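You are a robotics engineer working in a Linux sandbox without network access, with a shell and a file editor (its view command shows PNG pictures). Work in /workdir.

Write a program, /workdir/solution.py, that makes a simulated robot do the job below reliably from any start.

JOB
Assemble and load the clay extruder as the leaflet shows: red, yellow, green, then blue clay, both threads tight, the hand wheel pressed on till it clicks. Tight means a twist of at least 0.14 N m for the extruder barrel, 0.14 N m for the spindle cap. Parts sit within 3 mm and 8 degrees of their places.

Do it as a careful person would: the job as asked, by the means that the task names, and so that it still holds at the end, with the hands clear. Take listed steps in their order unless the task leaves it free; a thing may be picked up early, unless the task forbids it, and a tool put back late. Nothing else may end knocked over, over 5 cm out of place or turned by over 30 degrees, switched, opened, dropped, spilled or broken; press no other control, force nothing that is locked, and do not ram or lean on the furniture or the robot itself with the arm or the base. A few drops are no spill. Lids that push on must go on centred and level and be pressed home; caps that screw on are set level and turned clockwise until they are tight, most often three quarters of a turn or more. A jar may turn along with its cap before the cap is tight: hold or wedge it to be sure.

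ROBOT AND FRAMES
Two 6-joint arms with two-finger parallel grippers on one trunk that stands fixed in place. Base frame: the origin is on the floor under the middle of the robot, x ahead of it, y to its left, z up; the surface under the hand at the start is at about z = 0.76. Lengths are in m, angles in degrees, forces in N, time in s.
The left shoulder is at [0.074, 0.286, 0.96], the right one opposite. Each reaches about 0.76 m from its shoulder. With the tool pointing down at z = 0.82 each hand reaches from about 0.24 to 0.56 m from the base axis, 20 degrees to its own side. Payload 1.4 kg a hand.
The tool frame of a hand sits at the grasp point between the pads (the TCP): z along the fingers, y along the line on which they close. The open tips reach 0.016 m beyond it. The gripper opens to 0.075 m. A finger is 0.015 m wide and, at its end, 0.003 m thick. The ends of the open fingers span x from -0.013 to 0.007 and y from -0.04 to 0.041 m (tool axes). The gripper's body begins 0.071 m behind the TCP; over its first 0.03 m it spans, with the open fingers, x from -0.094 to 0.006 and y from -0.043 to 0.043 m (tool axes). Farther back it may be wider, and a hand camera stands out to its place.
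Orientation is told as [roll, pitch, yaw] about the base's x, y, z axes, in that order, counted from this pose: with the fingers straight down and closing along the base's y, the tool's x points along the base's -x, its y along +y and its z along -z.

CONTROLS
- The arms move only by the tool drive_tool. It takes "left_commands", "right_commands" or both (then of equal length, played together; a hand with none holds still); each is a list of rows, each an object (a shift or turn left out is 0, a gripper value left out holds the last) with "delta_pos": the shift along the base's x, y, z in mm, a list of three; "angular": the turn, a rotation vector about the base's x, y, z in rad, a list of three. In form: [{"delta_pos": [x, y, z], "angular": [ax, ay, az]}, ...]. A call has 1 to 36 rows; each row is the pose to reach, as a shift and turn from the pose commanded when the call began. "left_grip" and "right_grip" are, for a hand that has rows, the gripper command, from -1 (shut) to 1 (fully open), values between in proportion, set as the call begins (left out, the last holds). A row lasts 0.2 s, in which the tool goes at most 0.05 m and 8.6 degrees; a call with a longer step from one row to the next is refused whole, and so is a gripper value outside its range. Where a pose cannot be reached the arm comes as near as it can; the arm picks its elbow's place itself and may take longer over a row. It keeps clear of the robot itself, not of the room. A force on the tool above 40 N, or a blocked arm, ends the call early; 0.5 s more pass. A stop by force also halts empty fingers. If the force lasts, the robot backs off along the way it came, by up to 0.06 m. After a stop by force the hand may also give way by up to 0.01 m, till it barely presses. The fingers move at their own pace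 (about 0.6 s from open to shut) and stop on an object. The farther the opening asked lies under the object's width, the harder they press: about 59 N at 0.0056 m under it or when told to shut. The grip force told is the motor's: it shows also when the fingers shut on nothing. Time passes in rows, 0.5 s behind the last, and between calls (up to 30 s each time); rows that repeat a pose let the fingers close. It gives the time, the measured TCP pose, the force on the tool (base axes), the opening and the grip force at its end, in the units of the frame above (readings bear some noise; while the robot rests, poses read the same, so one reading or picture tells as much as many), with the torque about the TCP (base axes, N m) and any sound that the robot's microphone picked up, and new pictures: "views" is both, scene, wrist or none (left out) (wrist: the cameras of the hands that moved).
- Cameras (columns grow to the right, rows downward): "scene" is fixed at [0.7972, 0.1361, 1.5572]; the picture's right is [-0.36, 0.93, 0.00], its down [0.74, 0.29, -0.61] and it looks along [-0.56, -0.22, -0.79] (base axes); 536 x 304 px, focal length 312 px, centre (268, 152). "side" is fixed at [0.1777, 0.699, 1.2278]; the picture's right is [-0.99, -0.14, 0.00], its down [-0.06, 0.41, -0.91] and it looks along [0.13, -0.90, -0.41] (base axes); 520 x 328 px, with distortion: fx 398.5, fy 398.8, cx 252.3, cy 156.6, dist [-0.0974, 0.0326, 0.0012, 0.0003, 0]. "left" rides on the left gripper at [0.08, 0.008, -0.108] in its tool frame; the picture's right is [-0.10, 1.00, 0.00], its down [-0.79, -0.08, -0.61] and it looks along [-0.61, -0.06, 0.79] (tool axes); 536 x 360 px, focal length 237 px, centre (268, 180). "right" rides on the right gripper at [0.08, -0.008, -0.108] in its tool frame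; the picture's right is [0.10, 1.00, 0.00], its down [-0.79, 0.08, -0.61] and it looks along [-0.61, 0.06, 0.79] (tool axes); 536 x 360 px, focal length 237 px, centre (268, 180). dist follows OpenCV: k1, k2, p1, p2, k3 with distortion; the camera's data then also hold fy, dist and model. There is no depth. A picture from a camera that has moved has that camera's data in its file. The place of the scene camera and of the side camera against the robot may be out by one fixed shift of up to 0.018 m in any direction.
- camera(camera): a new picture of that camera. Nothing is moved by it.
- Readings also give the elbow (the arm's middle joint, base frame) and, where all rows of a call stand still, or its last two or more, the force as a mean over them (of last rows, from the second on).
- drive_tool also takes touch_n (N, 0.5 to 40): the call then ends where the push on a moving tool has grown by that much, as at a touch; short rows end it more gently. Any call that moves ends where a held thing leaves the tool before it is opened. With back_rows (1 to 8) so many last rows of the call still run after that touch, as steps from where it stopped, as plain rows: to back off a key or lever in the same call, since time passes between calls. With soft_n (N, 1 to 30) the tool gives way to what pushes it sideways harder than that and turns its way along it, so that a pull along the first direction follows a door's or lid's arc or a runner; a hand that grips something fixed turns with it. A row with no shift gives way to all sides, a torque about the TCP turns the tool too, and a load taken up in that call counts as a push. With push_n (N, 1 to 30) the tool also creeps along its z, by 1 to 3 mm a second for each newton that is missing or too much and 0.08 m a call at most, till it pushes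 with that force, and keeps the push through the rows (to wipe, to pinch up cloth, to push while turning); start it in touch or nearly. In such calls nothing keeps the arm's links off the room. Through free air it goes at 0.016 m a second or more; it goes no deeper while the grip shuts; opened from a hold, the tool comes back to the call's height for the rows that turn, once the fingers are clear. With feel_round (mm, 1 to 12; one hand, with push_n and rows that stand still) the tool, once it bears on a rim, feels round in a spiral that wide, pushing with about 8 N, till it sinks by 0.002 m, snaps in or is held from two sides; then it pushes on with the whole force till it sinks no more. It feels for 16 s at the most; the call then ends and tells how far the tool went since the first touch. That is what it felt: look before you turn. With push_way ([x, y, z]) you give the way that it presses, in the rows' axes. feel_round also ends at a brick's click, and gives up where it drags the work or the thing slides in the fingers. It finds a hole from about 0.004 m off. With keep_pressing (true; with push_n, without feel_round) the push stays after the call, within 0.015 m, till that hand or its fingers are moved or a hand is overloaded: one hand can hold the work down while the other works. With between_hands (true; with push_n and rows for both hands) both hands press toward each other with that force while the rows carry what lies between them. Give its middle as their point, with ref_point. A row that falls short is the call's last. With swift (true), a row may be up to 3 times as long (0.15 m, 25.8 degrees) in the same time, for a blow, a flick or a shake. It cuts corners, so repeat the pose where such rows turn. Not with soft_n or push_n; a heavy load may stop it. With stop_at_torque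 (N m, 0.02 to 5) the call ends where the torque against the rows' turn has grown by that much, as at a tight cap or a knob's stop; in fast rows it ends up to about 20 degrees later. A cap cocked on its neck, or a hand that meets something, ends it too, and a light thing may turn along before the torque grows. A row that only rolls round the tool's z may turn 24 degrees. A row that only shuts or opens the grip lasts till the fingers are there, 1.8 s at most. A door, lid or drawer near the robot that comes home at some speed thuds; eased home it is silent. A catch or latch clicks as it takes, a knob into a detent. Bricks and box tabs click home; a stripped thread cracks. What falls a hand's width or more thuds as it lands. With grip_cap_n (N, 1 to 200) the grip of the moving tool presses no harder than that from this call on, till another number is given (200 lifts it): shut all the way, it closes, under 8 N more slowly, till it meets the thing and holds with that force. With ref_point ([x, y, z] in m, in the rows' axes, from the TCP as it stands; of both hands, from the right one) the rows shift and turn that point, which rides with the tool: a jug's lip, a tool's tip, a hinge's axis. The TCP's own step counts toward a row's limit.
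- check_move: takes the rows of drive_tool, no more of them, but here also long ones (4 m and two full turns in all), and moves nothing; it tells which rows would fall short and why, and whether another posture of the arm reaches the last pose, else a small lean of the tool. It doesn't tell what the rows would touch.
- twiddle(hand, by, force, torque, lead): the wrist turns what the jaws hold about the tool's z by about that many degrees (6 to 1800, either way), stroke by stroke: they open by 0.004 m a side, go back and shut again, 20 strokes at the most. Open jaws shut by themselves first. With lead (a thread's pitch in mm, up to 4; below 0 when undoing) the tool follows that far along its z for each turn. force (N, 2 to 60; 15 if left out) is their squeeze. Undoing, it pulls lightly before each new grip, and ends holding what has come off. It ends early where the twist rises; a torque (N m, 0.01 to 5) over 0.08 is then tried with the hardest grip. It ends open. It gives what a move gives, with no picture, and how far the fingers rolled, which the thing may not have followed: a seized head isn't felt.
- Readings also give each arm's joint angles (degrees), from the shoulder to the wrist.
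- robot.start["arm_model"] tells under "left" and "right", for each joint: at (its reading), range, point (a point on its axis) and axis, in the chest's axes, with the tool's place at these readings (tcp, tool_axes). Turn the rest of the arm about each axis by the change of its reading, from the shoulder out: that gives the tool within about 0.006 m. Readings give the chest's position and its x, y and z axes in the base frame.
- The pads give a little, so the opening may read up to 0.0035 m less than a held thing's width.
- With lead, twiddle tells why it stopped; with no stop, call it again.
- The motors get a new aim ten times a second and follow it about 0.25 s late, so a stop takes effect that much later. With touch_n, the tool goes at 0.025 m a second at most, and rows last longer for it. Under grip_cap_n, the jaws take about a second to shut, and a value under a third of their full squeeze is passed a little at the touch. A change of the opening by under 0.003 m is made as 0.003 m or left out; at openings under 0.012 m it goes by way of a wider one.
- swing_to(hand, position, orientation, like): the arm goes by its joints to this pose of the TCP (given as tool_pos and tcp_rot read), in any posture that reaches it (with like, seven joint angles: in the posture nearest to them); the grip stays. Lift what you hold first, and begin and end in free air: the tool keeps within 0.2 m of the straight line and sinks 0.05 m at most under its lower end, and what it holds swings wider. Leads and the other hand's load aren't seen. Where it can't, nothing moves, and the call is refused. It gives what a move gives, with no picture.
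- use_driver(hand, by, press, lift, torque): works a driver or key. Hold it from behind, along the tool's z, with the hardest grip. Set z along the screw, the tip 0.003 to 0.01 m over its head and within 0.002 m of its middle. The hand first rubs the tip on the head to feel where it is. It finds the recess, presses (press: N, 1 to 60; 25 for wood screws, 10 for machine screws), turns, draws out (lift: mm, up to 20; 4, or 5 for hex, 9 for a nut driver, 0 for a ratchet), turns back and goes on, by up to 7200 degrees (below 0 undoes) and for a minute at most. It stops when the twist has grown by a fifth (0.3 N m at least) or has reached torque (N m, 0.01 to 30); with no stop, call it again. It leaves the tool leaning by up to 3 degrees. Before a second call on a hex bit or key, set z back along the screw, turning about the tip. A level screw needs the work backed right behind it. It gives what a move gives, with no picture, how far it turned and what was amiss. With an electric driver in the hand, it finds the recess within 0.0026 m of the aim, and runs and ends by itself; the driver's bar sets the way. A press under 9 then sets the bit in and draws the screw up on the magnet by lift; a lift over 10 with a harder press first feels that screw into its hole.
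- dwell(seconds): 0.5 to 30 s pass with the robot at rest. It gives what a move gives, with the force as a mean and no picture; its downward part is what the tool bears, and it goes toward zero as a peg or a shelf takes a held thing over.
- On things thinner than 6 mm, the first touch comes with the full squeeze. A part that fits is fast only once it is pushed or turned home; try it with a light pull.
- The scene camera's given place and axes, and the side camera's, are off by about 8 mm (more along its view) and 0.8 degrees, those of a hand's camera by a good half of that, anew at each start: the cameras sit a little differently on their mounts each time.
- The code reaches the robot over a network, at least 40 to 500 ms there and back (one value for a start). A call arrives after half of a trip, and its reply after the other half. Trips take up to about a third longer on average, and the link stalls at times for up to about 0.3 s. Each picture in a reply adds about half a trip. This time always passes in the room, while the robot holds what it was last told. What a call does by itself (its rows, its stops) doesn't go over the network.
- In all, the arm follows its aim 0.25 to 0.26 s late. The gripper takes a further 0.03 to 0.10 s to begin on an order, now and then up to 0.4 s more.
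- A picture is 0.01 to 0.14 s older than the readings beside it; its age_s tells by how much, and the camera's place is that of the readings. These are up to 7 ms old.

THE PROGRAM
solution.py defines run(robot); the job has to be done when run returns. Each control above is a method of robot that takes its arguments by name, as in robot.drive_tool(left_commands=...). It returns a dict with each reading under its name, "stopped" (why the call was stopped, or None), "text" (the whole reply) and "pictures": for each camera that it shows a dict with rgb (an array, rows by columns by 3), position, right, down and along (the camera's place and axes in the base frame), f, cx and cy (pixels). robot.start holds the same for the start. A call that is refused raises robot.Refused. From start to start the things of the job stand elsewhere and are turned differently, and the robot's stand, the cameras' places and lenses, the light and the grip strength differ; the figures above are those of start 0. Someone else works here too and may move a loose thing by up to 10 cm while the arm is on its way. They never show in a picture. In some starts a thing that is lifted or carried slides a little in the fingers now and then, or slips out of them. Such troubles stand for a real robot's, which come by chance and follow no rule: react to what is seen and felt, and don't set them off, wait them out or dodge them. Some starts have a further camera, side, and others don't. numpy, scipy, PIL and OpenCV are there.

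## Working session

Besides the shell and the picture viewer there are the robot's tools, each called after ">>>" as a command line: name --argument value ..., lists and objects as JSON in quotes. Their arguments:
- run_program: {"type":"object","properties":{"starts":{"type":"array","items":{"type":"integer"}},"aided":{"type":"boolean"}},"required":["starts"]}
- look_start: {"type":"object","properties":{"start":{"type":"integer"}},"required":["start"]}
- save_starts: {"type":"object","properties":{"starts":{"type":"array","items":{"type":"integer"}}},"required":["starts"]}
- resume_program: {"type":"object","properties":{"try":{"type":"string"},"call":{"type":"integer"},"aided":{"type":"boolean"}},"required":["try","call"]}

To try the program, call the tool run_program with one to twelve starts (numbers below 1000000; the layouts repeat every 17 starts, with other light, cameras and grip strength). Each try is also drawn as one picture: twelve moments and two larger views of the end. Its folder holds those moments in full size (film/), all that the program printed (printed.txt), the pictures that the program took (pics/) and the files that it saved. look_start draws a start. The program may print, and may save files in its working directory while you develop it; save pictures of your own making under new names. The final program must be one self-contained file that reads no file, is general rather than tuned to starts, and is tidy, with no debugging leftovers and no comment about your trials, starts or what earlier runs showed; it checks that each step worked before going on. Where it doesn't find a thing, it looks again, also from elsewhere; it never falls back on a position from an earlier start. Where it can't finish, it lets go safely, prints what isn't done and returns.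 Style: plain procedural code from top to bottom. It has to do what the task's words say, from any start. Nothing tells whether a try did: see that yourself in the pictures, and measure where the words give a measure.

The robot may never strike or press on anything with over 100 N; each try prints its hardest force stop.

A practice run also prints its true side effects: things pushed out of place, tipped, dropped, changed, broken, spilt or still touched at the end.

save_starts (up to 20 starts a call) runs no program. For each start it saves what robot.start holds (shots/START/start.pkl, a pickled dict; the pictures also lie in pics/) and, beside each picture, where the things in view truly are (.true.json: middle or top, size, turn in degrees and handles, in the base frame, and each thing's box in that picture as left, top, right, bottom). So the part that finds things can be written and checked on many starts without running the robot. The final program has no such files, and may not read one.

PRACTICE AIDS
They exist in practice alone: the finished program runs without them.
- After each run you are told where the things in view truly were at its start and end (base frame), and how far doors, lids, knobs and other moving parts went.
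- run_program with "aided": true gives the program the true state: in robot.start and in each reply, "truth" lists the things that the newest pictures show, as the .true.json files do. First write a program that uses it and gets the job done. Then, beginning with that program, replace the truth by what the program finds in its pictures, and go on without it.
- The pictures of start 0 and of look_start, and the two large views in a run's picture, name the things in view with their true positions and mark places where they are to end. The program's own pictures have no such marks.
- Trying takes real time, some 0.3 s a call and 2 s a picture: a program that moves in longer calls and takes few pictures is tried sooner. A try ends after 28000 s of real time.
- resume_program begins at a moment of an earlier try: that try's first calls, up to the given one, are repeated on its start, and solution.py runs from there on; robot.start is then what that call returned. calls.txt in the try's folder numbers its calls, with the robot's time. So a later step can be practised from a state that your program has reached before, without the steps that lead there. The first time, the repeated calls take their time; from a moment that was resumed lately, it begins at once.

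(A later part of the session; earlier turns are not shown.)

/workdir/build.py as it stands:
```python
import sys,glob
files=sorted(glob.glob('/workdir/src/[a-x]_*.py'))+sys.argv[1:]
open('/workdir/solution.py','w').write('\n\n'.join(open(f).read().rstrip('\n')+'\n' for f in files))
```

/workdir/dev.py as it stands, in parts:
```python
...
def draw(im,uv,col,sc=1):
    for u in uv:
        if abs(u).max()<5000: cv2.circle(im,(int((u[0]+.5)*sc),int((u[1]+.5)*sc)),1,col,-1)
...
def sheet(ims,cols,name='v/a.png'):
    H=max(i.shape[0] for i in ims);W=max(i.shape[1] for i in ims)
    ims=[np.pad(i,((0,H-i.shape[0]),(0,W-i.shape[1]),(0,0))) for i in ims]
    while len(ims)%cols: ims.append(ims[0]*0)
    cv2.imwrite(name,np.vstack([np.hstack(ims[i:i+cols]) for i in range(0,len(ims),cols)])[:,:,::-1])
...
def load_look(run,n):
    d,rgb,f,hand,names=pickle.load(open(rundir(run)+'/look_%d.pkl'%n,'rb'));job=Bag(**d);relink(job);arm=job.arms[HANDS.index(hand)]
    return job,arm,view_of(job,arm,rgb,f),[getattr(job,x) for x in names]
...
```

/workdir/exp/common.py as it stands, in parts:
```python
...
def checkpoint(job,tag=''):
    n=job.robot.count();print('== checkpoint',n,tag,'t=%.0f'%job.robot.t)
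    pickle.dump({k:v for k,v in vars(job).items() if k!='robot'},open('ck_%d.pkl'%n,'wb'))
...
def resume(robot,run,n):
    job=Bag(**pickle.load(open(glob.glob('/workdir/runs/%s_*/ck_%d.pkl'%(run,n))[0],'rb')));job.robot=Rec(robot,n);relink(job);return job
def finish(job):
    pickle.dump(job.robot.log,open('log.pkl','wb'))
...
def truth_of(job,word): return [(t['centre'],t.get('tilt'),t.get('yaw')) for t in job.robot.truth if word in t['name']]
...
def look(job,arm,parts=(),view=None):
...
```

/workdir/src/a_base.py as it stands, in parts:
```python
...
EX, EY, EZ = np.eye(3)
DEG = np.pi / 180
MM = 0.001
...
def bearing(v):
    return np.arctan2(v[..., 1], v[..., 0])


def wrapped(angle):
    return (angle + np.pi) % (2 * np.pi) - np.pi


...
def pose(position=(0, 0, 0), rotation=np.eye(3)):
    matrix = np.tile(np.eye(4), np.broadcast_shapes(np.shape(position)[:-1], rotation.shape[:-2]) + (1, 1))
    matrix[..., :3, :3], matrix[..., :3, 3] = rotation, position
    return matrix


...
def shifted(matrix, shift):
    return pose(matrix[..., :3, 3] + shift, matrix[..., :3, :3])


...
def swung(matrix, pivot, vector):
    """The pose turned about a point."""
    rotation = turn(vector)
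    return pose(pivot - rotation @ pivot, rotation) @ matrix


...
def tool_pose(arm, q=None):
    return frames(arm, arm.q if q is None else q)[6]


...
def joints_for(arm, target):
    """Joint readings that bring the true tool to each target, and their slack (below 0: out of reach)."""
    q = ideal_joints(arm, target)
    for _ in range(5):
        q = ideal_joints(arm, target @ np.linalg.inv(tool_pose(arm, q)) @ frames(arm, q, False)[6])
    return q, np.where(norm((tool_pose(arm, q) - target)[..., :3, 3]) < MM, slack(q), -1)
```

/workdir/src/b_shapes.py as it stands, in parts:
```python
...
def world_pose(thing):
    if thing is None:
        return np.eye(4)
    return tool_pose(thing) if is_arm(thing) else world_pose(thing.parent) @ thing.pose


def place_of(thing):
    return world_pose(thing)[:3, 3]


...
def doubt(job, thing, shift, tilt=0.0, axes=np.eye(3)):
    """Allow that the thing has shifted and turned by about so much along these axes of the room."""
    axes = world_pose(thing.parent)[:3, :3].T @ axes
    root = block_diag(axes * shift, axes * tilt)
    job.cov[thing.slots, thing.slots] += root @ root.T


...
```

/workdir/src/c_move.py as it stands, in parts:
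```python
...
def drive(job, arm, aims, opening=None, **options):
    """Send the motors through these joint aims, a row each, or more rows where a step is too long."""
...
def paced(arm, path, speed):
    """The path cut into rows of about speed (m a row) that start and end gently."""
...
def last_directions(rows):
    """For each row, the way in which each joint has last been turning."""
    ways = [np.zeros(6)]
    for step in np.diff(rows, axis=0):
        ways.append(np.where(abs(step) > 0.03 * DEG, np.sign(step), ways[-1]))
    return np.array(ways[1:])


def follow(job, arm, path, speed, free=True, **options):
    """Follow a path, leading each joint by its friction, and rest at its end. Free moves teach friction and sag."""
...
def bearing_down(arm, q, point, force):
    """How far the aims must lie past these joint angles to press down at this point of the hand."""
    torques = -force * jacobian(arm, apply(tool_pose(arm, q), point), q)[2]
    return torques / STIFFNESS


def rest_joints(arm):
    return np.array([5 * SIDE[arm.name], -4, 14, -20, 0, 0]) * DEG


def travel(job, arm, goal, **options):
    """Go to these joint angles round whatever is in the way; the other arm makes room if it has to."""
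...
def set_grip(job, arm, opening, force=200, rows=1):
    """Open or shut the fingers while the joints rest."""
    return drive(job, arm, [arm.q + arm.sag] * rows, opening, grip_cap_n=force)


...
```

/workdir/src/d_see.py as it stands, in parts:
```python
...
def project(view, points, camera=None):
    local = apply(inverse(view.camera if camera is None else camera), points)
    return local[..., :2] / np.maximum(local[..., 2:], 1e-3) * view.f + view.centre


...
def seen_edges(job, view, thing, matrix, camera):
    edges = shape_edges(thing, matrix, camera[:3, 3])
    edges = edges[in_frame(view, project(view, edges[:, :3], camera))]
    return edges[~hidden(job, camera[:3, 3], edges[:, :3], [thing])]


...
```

```bash
cd /workdir && cat > raw.py <<'EOF'
from dev import *
def zoom(v,pts,overlay=None,size=560,pad=14):
    u=project(v,pts);lo=np.maximum(u.min(0)-pad,0).astype(int);hi=np.minimum(u.max(0)+pad,[536,360]).astype(int);sc=size/max(hi-lo)
    im=cv2.resize(v.rgb[lo[1]:hi[1],lo[0]:hi[0]].astype(np.uint8),None,fx=sc,fy=sc,interpolation=cv2.INTER_CUBIC)
    if overlay is not None: draw(im,project(v,overlay)-lo,(255,0,0),sc)
    return im[::-1,::-1]
if __name__=='__main__':
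    ims=[];name=sys.argv[2]
    for n in sys.argv[3:]:
        job,arm,v,parts=load_look(sys.argv[1],int(n));th=getattr(job,name);look(job,arm,parts,v);print(v.support)
        e=seen_edges(job,v,th,world_pose(th),v.camera)[:,:3];ims+=[zoom(v,e),zoom(v,e,e)]
    sheet(ims,4)
EOF
python raw.py 013 barrel 90 91 97 57
```

```text
{'mat': np.float64(0.8991929583095731), 'stand': np.float64(0.7832025993997788), 'barrel': np.float64(0.5909861674849324)}
{'mat': np.float64(0.9036271274766317), 'stand': np.float64(0.9242042309368369), 'barrel': np.float64(0.5241828537276998)}
{'mat': np.float64(0.8940418104394441), 'stand': np.float64(0.8831995931491062), 'barrel': np.float64(0.6579129736519315)}
{'mat': np.float64(0.9051530324476095), 'stand': np.float64(0.7450962793738074), 'barrel': np.float64(0.5683453333035181)}
```

View /workdir/v/a.png

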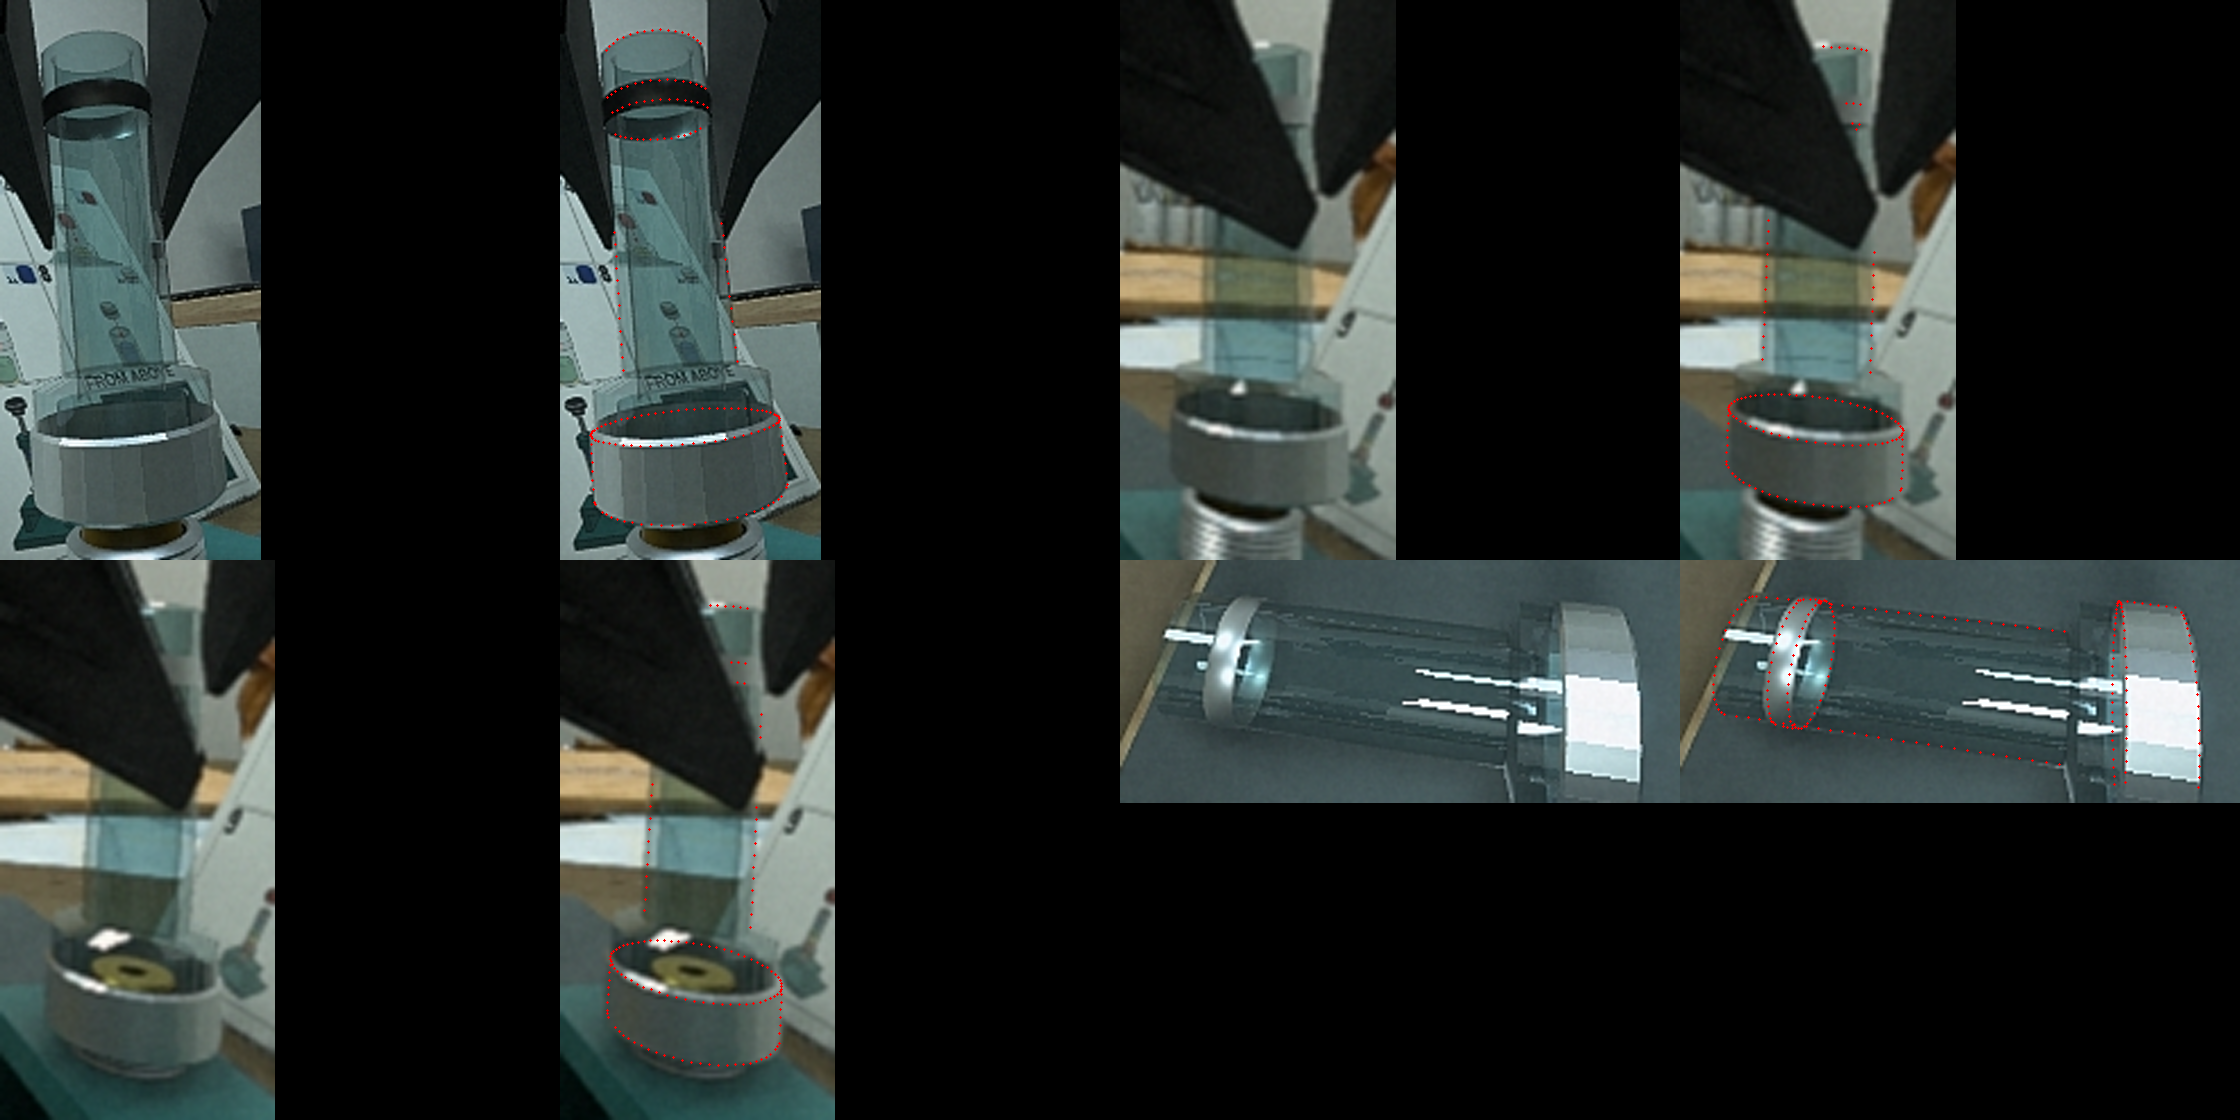

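```bash
cd /workdir && cat >> exp/common.py <<'EOF'
def show(job,arm,tag):
    r=job.reading;print(tag,'q',(arm.q/DEG).round(1),'F',r.get(arm.name+'_mean force',r[arm.name+'_force']),'T',r[arm.name+'_ft_torque'],'w',arm.opening,'tcp',place_of(arm),'hd',round(bearing(tool_pose(arm)[:3,2]-tool_pose(arm)[:3,0])/DEG,1))
def arc(arm,pivot,angle,drop=0):
    t=np.linspace(0,1,2+int(abs(angle)/(3*DEG)))
    q,room=joints_for(arm,np.array([shifted(swung(tool_pose(arm),pivot,EZ*angle*s),-EZ*drop*s) for s in t]))
    assert room.min()>-2*DEG,room
    return q
def stroke(job,arm,part,angle,force,speed=.012,**o):
    rows=paced(arm,arc(arm,place_of(part),angle),speed);ways=last_directions(rows)
    push=np.array([bearing_down(arm,q,part.pad,force) for q in rows])
    aims=rows[1:]+arm.sag+ways*arm.drag+push[1:]
    return drive(job,arm,[rows[0]+arm.sag+push[0]*.5,rows[0]+arm.sag+push[0],*aims,aims[-1],aims[-1]],**o)
EOF
cat > exp/e7.py <<'EOF'
def run(robot):
    job=resume(robot,'013',97);L,R=job.arms;arm=L;o=R;part=job.barrel
    def tell(tag):
        show(job,arm,tag);job.robot.camera(camera='scene');print('   ',truth_of(job,'barrel'),truth_of(job,'stand'))
    try:
        travel(job,R,rest_joints(R))
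        stroke(job,arm,part,-20*DEG,5);tell('s')
        stroke(job,arm,part,-25*DEG,5);tell('s')
        for k in range(4):
            set_grip(job,arm,part.width,200,1) if False else drive(job,arm,[arm.q+arm.sag],)
            set_grip(job,arm,.055,200,2);tell('open')
            axis=place_of(job.stand)
            T=tool_pose(arm);h=bearing(T[:3,2]-T[:3,0]);target=bearing(axis-arm.base)+45*DEG
            follow(job,arm,arc(arm,axis,wrapped(target-h)),.03)
            doubt(job,job.stand,np.array([2,2,0])*MM,np.array([0,0,2])*DEG)
            set_grip(job,arm,0,45,6);tell('shut')
            for i in range(3):
                stroke(job,arm,job.stand and Bag(name='x',parent=None,pose=pose(axis),pad=part.pad),-30*DEG,5);tell('s')
            checkpoint(job,'stroke %d'%k)
    except Exception: traceback.print_exc(file=__import__('sys').stdout)
    finish(job)
EOF
python build.py exp/common.py exp/e7.py
```

```text
(no output)
```

>>> resume_program --try "013_start10" --call 97 --aided true

```text
start 10: the program ran to its end; ended at 269 s after 53 calls; force stops 0; side effects: ext barrel is still touched; picture: runs/014_start10/film.png
truly, at the start (base frame, m): brass die middle [0.332, -0.037, 0.774], turned 174.0 degrees; clay pellet middle [0.436, -0.088, 0.778], turned 75.0 degrees; clay pellet middle [0.342, 0.085, 0.778], turned 78.0 degrees; clay pellet middle [0.303, 0.038, 0.778], turned 2.0 degrees; clay pellet middle [0.335, 0.146, 0.778], turned -7.0 degrees; piston middle [0.362, 0.293, 0.776], turned 60.0 degrees; extruder barrel middle [0.416, 0.244, 0.788], turned 92.0 degrees; spindle cap middle [0.512, -0.156, 0.783], turned 75.0 degrees; hand wheel middle [0.351, -0.278, 0.782], turned -65.0 degrees; extruder board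 middle [0.42, 0.01, 0.764], turned -90.0 degrees; extruder stand middle [0.47, 0.01, 0.799], turned -90.0 degrees; extruder leaflet middle [0.7, -0.003, 0.893], turned -86.0 degrees
truly, at the end (base frame, m): brass die middle [0.471, 0.01, 0.829], turned -169.0 degrees; clay pellet middle [0.436, -0.088, 0.778], turned 75.0 degrees; clay pellet middle [0.342, 0.085, 0.778], turned 78.0 degrees; clay pellet middle [0.303, 0.038, 0.778], turned 2.0 degrees; clay pellet middle [0.335, 0.146, 0.778], turned -7.0 degrees; piston middle [0.362, 0.293, 0.776], turned 60.0 degrees; extruder barrel middle [0.47, 0.009, 0.873], turned 162.0 degrees; spindle cap middle [0.514, -0.157, 0.783], turned 60.0 degrees; hand wheel middle [0.351, -0.278, 0.782], turned -65.0 degrees; extruder stand middle [0.47, 0.009, 0.799], turned -90.0 degrees; extruder board middle [0.42, 0.01, 0.764], turned -90.0 degrees; extruder leaflet middle [0.7, -0.003, 0.893], turned -86.0 degrees; kneaded clay lump middle [0.879, -0.02, 0.773]; burnt clay offcut middle [0.76, -0.29, 0.766], turned -90.0 degrees
truly, parts that move: cat's head turns from -20 (shut) to 20 (open) degrees: -0 at the start, -0 to -0 on the way, -0 at the end
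0.027 tcp [0.4656 0.013  0.8953] hd -50.3
    [([0.47, 0.01, 0.874], 0, 13.0)] [([0.47, 0.01, 0.799], 0, -90.0)]
s q [-22.2  28.7  18.5 -97.8 -49.9 -31.7] F [-7.58, 2.2, 6.4] T [0.18, -0.07, 0.16] w 0.027 tcp [0.4659 0.0167 0.8956] hd -80.3
    [([0.47, 0.009, 0.874], 0, -17.0)] [([0.47, 0.009, 0.799], 0, -90.0)]
== checkpoint 126 stroke 1 t=220
open q [-22.5  28.6  18.3 -97.6 -50.4 -31.7] F [-0.1, 0.9, -0.6] T [-0.06, 0.05, -0.02] w 0.0551 tcp [0.4635 0.0134 0.8978] hd -81.0
    [([0.47, 0.009, 0.874], 0, -19.0)] [([0.47, 0.009, 0.799], 0, -90.0)]
shut q [-49.4  28.7  16.3 -93.4  51.9  36.3] F [-0.05, -0.06, -0.22] T [0.02, -0.12, 0.06] w 0.0274 tcp [0.4664 0.0048 0.8997] hd 9.8
    [([0.47, 0.009, 0.874], 0, -19.0)] [([0.47, 0.009, 0.799], 0, -90.0)]
s q [ -41.6   20.7   33.9 -119.    20.6   10.7] F [4.93, -4.93, 1.81] T [0.07, 0.03, 0.16] w 0.0274 tcp [0.4659 0.0092 0.8984] hd -19.8
    [([0.47, 0.009, 0.874], 0, -48.0)] [([0.47, 0.009, 0.799], 0, -90.0)]
s q [ -30.4   20.8   34.2 -119.4  -16.9   -7.3] F [-8.22, 4.43, 7.17] T [-0.04, -0.2, 0.16] w 0.0274 tcp [0.4652 0.0137 0.8962] hd -50.2
    [([0.47, 0.009, 0.874], 0, -78.0)] [([0.47, 0.009, 0.799], 0, -90.0)]
s q [-22.2  28.7  17.4 -95.4 -49.6 -32.9] F [-8.77, 3.58, 6.12] T [0.02, -0.24, 0.15] w 0.0274 tcp [0.4659 0.0174 0.8963] hd -80.6
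    [([0.47, 0.009, 0.873], 0, -108.0)] [([0.47, 0.009, 0.799], 0, -90.0)]
== checkpoint 138 stroke 2 t=244
open q [-22.3  28.5  17.4 -95.7 -49.7 -32.7] F [-1.8, 0.9, -0.1] T [-0.01, -0.04, 0.0] w 0.0551 tcp [0.4659 0.0158 0.8982] hd -80.8
    [([0.47, 0.009, 0.873], 0, -108.0)] [([0.47, 0.009, 0.799], 0, -90.0)]
shut q [-49.3  28.3  15.6 -91.4  51.2  37.2] F [0.4, -0.23, -0.16] T [-0.06, 0.02, 0.01] w 0.0274 tcp [0.4656 0.0051 0.9016] hd 10.0
    [([0.47, 0.009, 0.873], 0, -109.0)] [([0.47, 0.009, 0.799], 0, -90.0)]
s q [ -41.4   20.2   33.3 -116.9   19.8   11. ] F [5.28, -5.14, 1.45] T [0.11, -0.01, 0.16] w 0.0274 tcp [0.4646 0.0095 0.9   ] hd -20.1
    [([0.47, 0.009, 0.873], 0, -138.0)] [([0.47, 0.009, 0.799], 0, -90.0)]
s q [ -30.5   20.3   33.4 -117.1  -16.8   -7.4] F [-7.65, 3.73, 6.14] T [-0.11, -0.29, 0.14] w 0.0274 tcp [0.4643 0.0142 0.8979] hd -50.2
    [([0.47, 0.009, 0.873], 0, -168.0)] [([0.47, 0.009, 0.799], 0, -90.0)]
s q [-22.3  28.3  16.4 -92.7 -48.9 -33.7] F [-8.48, 3.1, 5.79] T [0.04, -0.29, 0.13] w 0.0274 tcp [0.4655 0.0185 0.8983] hd -80.5
    [([0.47, 0.009, 0.873], 0, 162.0)] [([0.47, 0.009, 0.799], 0, -90.0)]
== checkpoint 150 stroke 3 t=268
```

```bash
cd /workdir; head -24 runs/014*/printed.txt | cut -c1-220
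```

```text
s q [ -28.6   23.6   32.8 -120.7  -23.9  -10.2] F [-8.15, 3.92, 6.64] T [0.0, -0.09, 0.18] w 0.027 tcp [0.4679 0.0109 0.8884] hd -55.8
    [([0.47, 0.01, 0.875], 0, -172.0)] [([0.47, 0.01, 0.799], 0, -90.0)]
s q [-22.3  30.5  17.6 -98.3 -51.1 -32.4] F [-9.94, 4.69, 7.13] T [0.1, -0.37, 0.16] w 0.027 tcp [0.4664 0.0127 0.8886] hd -81.6
    [([0.47, 0.01, 0.875], 0, 162.0)] [([0.47, 0.01, 0.799], 0, -90.0)]
open q [-22.3  30.3  17.5 -98.5 -51.3 -32.4] F [-3.5, 1.4, -1.0] T [0.0, 0.06, -0.01] w 0.0551 tcp [0.4667 0.0117 0.8908] hd -81.9
    [([0.47, 0.01, 0.875], 0, 162.0)] [([0.47, 0.01, 0.799], 0, -90.0)]
shut q [-49.   29.2  17.  -96.   52.   35.6] F [-0.12, -0.11, -0.3] T [-0.04, -0.04, 0.03] w 0.0274 tcp [0.4708 0.0063 0.8968] hd 10.2
    [([0.47, 0.01, 0.875], 0, 162.0)] [([0.47, 0.01, 0.799], 0, -90.0)]
s q [ -41.2   21.8   33.9 -120.9   19.9   10.5] F [5.05, -5.46, 0.62] T [0.02, -0.14, 0.13] w 0.0274 tcp [0.4693 0.008  0.8954] hd -20.1
    [([0.47, 0.01, 0.875], 0, 133.0)] [([0.47, 0.01, 0.799], 0, -90.0)]
s q [ -30.5   21.9   34.4 -121.7  -17.    -6.8] F [-6.82, 3.12, 6.27] T [-0.04, -0.14, 0.15] w 0.0274 tcp [0.4672 0.0107 0.893 ] hd -50.2
    [([0.47, 0.01, 0.875], 0, 103.0)] [([0.47, 0.01, 0.799], 0, -90.0)]
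s q [-22.4  29.3  18.3 -98.6 -50.  -31.4] F [-8.32, 3.13, 6.8] T [0.13, -0.19, 0.14] w 0.0274 tcp [0.4664 0.0138 0.8932] hd -80.5
    [([0.47, 0.01, 0.874], 0, 73.0)] [([0.47, 0.01, 0.799], 0, -90.0)]
== checkpoint 114 stroke 0 t=197
open q [-22.4  29.2  18.2 -98.5 -50.1 -31.5] F [1.8, -0.8, 0.0] T [0.04, 0.04, -0.03] w 0.0551 tcp [0.4666 0.0132 0.8953] hd -80.8
    [([0.47, 0.009, 0.874], 0, 73.0)] [([0.47, 0.009, 0.799], 0, -90.0)]
shut q [-49.2  28.8  16.1 -93.2  51.7  36.7] F [-0.67, 1.33, -0.1] T [-0.03, -0.04, 0.04] w 0.027 tcp [0.468  0.0056 0.899 ] hd 10.2
    [([0.47, 0.009, 0.874], 0, 73.0)] [([0.47, 0.009, 0.799], 0, -90.0)]
s q [ -41.3   20.9   33.8 -119.1   19.8   10.7] F [5.13, -5.34, 2.12] T [0.12, 0.14, 0.12] w 0.027 tcp [0.4668 0.0088 0.8976] hd -20.2
    [([0.47, 0.01, 0.874], 0, 43.0)] [([0.47, 0.01, 0.799], 0, -90.0)]
s q [ -30.3   21.1   34.5 -120.5  -17.2   -7. ] F [-5.72, 2.74, 6.09] T [0.0, -0.04, 0.17] w 0.027 tcp [0.4656 0.013  0.8953] hd -50.3
    [([0.47, 0.01, 0.874], 0, 13.0)] [([0.47, 0.01, 0.799], 0, -90.0)]
s q [-22.2  28.7  18.5 -97.8 -49.9 -31.7] F [-7.58, 2.2, 6.4] T [0.18, -0.07, 0.16] w 0.027 tcp [0.4659 0.0167 0.8956] hd -80.3
```

```bash
cd /workdir && ls && wc -l src/* exp/* && cat src/a_base.py
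```

```text
__pycache__
build.py
dev.py
exp
kin0.py
lib0.py
looks.py
mont.py
old
pics
raw.py
runs
sfm.py
shots
solution.py
src
start0
t1.py
t10.py
t11.py
t12.py
t13.py
t13b.py
t14.py
t15.py
t16.py
t17.py
t18.py
t19.py
t2.py
t3.py
t4.py
t5.py
t6.py
t7.py
t8.py
t9.py
t_truth.py
v
vis0.py
  216 src/a_base.py
  227 src/b_shapes.py
  232 src/c_move.py
  191 src/d_see.py
   83 src/e_look.py
  217 src/f_hold.py
   79 exp/common.py
   36 exp/e1.py
   26 exp/e2.py
   10 exp/e3.py
   15 exp/e4.py
   14 exp/e5.py
   19 exp/e6.py
   21 exp/e7.py
 1386 total
"""Assemble and load the clay extruder with two soft arms and their hand cameras."""
from types import SimpleNamespace as Bag

import cv2
import numpy as np
from scipy.linalg import block_diag
from scipy.spatial import ConvexHull
from scipy.spatial.transform import Rotation

# ---------------------------------------------------------------- geometry

EX, EY, EZ = np.eye(3)
DEG = np.pi / 180
MM = 0.001


class Trouble(Exception):
    """A step did not work out."""


def norm(v):
    return np.linalg.norm(v, axis=-1)


def unit(v):
    return v / (np.linalg.norm(v, axis=-1, keepdims=True) + 1e-12)


def level(v):
    return v * np.array([1, 1, 0])


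def heading(angle):
    return np.array([np.cos(angle), np.sin(angle), 0])


def bearing(v):
    return np.arctan2(v[..., 1], v[..., 0])


def wrapped(angle):
    return (angle + np.pi) % (2 * np.pi) - np.pi


def angle_between(a, b):
    return np.arccos(np.clip((unit(a) * unit(b)).sum(-1), -1, 1))


def turn(vector):
    return Rotation.from_rotvec(vector).as_matrix()


def turn_vector(matrix):
    return Rotation.from_matrix(matrix).as_rotvec()


def least_turn(a, b):
    """The smallest rotation vector that takes direction a to direction b."""
    across = np.cross(a, b)
    return (unit(across) if norm(across) > 1e-9 else EX) * angle_between(a, b)


def pose(position=(0, 0, 0), rotation=np.eye(3)):
    matrix = np.tile(np.eye(4), np.broadcast_shapes(np.shape(position)[:-1], rotation.shape[:-2]) + (1, 1))
    matrix[..., :3, :3], matrix[..., :3, 3] = rotation, position
    return matrix


def along_axis(position, axis):
    return pose(position, turn(least_turn(EZ, axis)))


def inverse(matrix):
    return pose(-matrix[:3, :3].T @ matrix[:3, 3], matrix[:3, :3].T)


def apply(matrix, points):
    return np.asarray(points) @ matrix[:3, :3].T + matrix[:3, 3]


def shifted(matrix, shift):
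    return pose(matrix[..., :3, 3] + shift, matrix[..., :3, :3])


def twisted(matrix, twist):
    """The pose shifted by twist[:3] and turned about its own origin by twist[3:]."""
    return pose(matrix[:3, 3] + twist[..., :3], turn(twist[..., 3:]) @ matrix[:3, :3])


def twist_between(a, b):
    return np.r_[b[:3, 3] - a[:3, 3], turn_vector(b[:3, :3] @ a[:3, :3].T)]


def swung(matrix, pivot, vector):
    """The pose turned about a point."""
    rotation = turn(vector)
    return pose(pivot - rotation @ pivot, rotation) @ matrix


def carried_twist(axes, lever):
    """How a twist, told in these axes, shifts and turns the point at the end of the lever."""
    return np.block([[axes, np.cross(axes.T, lever).T], [np.zeros((3, 3)), axes]])


def hull(points):
    """A convex solid as the planes round it."""
    return np.unique(ConvexHull(points).equations.round(6), axis=0)


def box(x, y, z):
    return hull([(a * MM, b * MM, c * MM) for a in x for b in y for c in z])


def drum(radius, bottom, top):
    return hull([(heading(a) * radius + EZ * z) * MM for a in np.arange(16) * np.pi / 8 for z in (bottom, top)])


def distance_to(solids, points):
    return np.min([(points @ planes[:, :3].T + planes[:, 3]).max(-1) for planes in solids], 0)


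def behind(solids, eye, points, margin):
    """Which points the solids, grown by the margin, hide from the eye."""
    hidden = np.zeros(len(points), bool)
    for planes in solids:
        slope = (points - eye) @ planes[:, :3].T + 1e-12
        crossing = (margin - planes[:, 3] - planes[:, :3] @ eye) / slope
        hidden |= np.where(slope < 0, crossing, 0).max(1) < np.where(slope > 0, crossing, 1).clip(max=1).min(1)
    return hidden


# ---------------------------------------------------------------- arms

HANDS = ("left", "right")
SIDE = {"left": 1, "right": -1}
DOWN = np.diag([-1.0, 1.0, -1.0])
LINKS = np.array([[0, 0, 0], [0.02, 0, 0], [0, 0, 0.264], [0.245, 0, 0.06], [0, 0, -0.074], [0, 0, 0]])
TOOL = pose((-0.044, 0, -0.1663), DOWN)
LINK_POSES = [pose(link) for link in LINKS] + [TOOL]
JOINT_AXES = (2, 1, 1, 1, 0, 2)
Q_LOW = np.array([-110, -80, -54, -176, -86, -116]) * DEG
Q_HIGH = np.array([110, 110, 83, -3, 86, 116]) * DEG
Q_SPARE = np.array([3, 3, 10, 3, 3, 3]) * DEG


def tool_rotation(yaw, lean):
    """Fingers that close level and lean from straight down toward the heading yaw."""
    return turn(np.multiply.outer(yaw, EZ)) @ turn(np.multiply.outer(lean, -EY)) @ DOWN


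def read_pose(reading, hand):
    rotation = Rotation.from_euler("xyz", reading[hand + "_tcp_rot"], degrees=True).as_matrix()
    return pose(reading[hand + "_tool_pos"], rotation @ DOWN)


def camera_pose(picture):
    u, _, v = np.linalg.svd(np.array([picture["right"], picture["down"], picture["along"]]).T)
    return pose(picture["position"], u @ v)


def frames(arm, q, true=True):
    """Poses of the six joints and the tool, truly or as read, for one set of joint angles or many."""
    q = np.asarray(q) + (arm.flaws[-6:] if true else 0)
    chain, matrix = [], pose(arm.base)
    for j, link in enumerate(arm.links if true else LINK_POSES):
        matrix = matrix @ link
        if j < 6:
            a, b = (JOINT_AXES[j] + 1) % 3, (JOINT_AXES[j] + 2) % 3
            joint = np.tile(np.eye(4), q.shape[:-1] + (1, 1))
            joint[..., a, a] = joint[..., b, b] = np.cos(q[..., j])
            joint[..., b, a] = np.sin(q[..., j])
            joint[..., a, b] = -joint[..., b, a]
            matrix = matrix @ joint
        chain.append(matrix)
    return chain


def tool_pose(arm, q=None):
    return frames(arm, arm.q if q is None else q)[6]


def jacobian(arm, point, q=None):
    """Shift of a point on the hand, and the hand's turn, for each joint's turn."""
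    return np.array([np.r_[np.cross(frame[:3, axis], point - frame[:3, 3]), frame[:3, axis]]
                     for frame, axis in zip(frames(arm, arm.q if q is None else q), JOINT_AXES)]).T


def ideal_joints(arm, target):
    """Joint angles of the flawless arm for tool poses; beyond its reach the elbow is straight."""
    wrist = target @ inverse(TOOL)
    m, w = wrist[..., :3, :3], wrist[..., :3, 3] - arm.base
    swing = bearing(w)
    c, s = np.cos(swing)[..., None], np.sin(swing)[..., None]
    ahead, aside = c * m[..., 0, :] + s * m[..., 1, :], c * m[..., 1, :] - s * m[..., 0, :]
    pitch = np.arctan2(ahead[..., 2], m[..., 2, 2])
    x = norm(w[..., :2]) - LINKS[1, 0] - LINKS[4, 2] * np.sin(pitch)
    z = w[..., 2] - LINKS[4, 2] * np.cos(pitch)
    upper, fore = LINKS[2, 2], norm(LINKS[3])
    bend = np.arccos(np.clip((x * x + z * z - upper ** 2 - fore ** 2) / (2 * upper * fore), -1, 1))
    shoulder = np.arctan2(x, z) - np.arctan2(fore * np.sin(bend), upper + fore * np.cos(bend))
    elbow = bend - np.arctan2(LINKS[3, 0], LINKS[3, 2])
    return np.stack([swing, shoulder, elbow, pitch - shoulder - elbow,
                     -np.arcsin(np.clip(aside[..., 2], -1, 1)), np.arctan2(aside[..., 0], aside[..., 1])], -1)


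def slack(q):
    """How far the joints are from their nearest limit."""
    return np.minimum(q - Q_LOW, Q_HIGH - q).min(-1)


def joints_for(arm, target):
    """Joint readings that bring the true tool to each target, and their slack (below 0: out of reach)."""
    q = ideal_joints(arm, target)
    for _ in range(5):
        q = ideal_joints(arm, target @ np.linalg.inv(tool_pose(arm, q)) @ frames(arm, q, False)[6])
    return q, np.where(norm((tool_pose(arm, q) - target)[..., :3, 3]) < MM, slack(q), -1)
```

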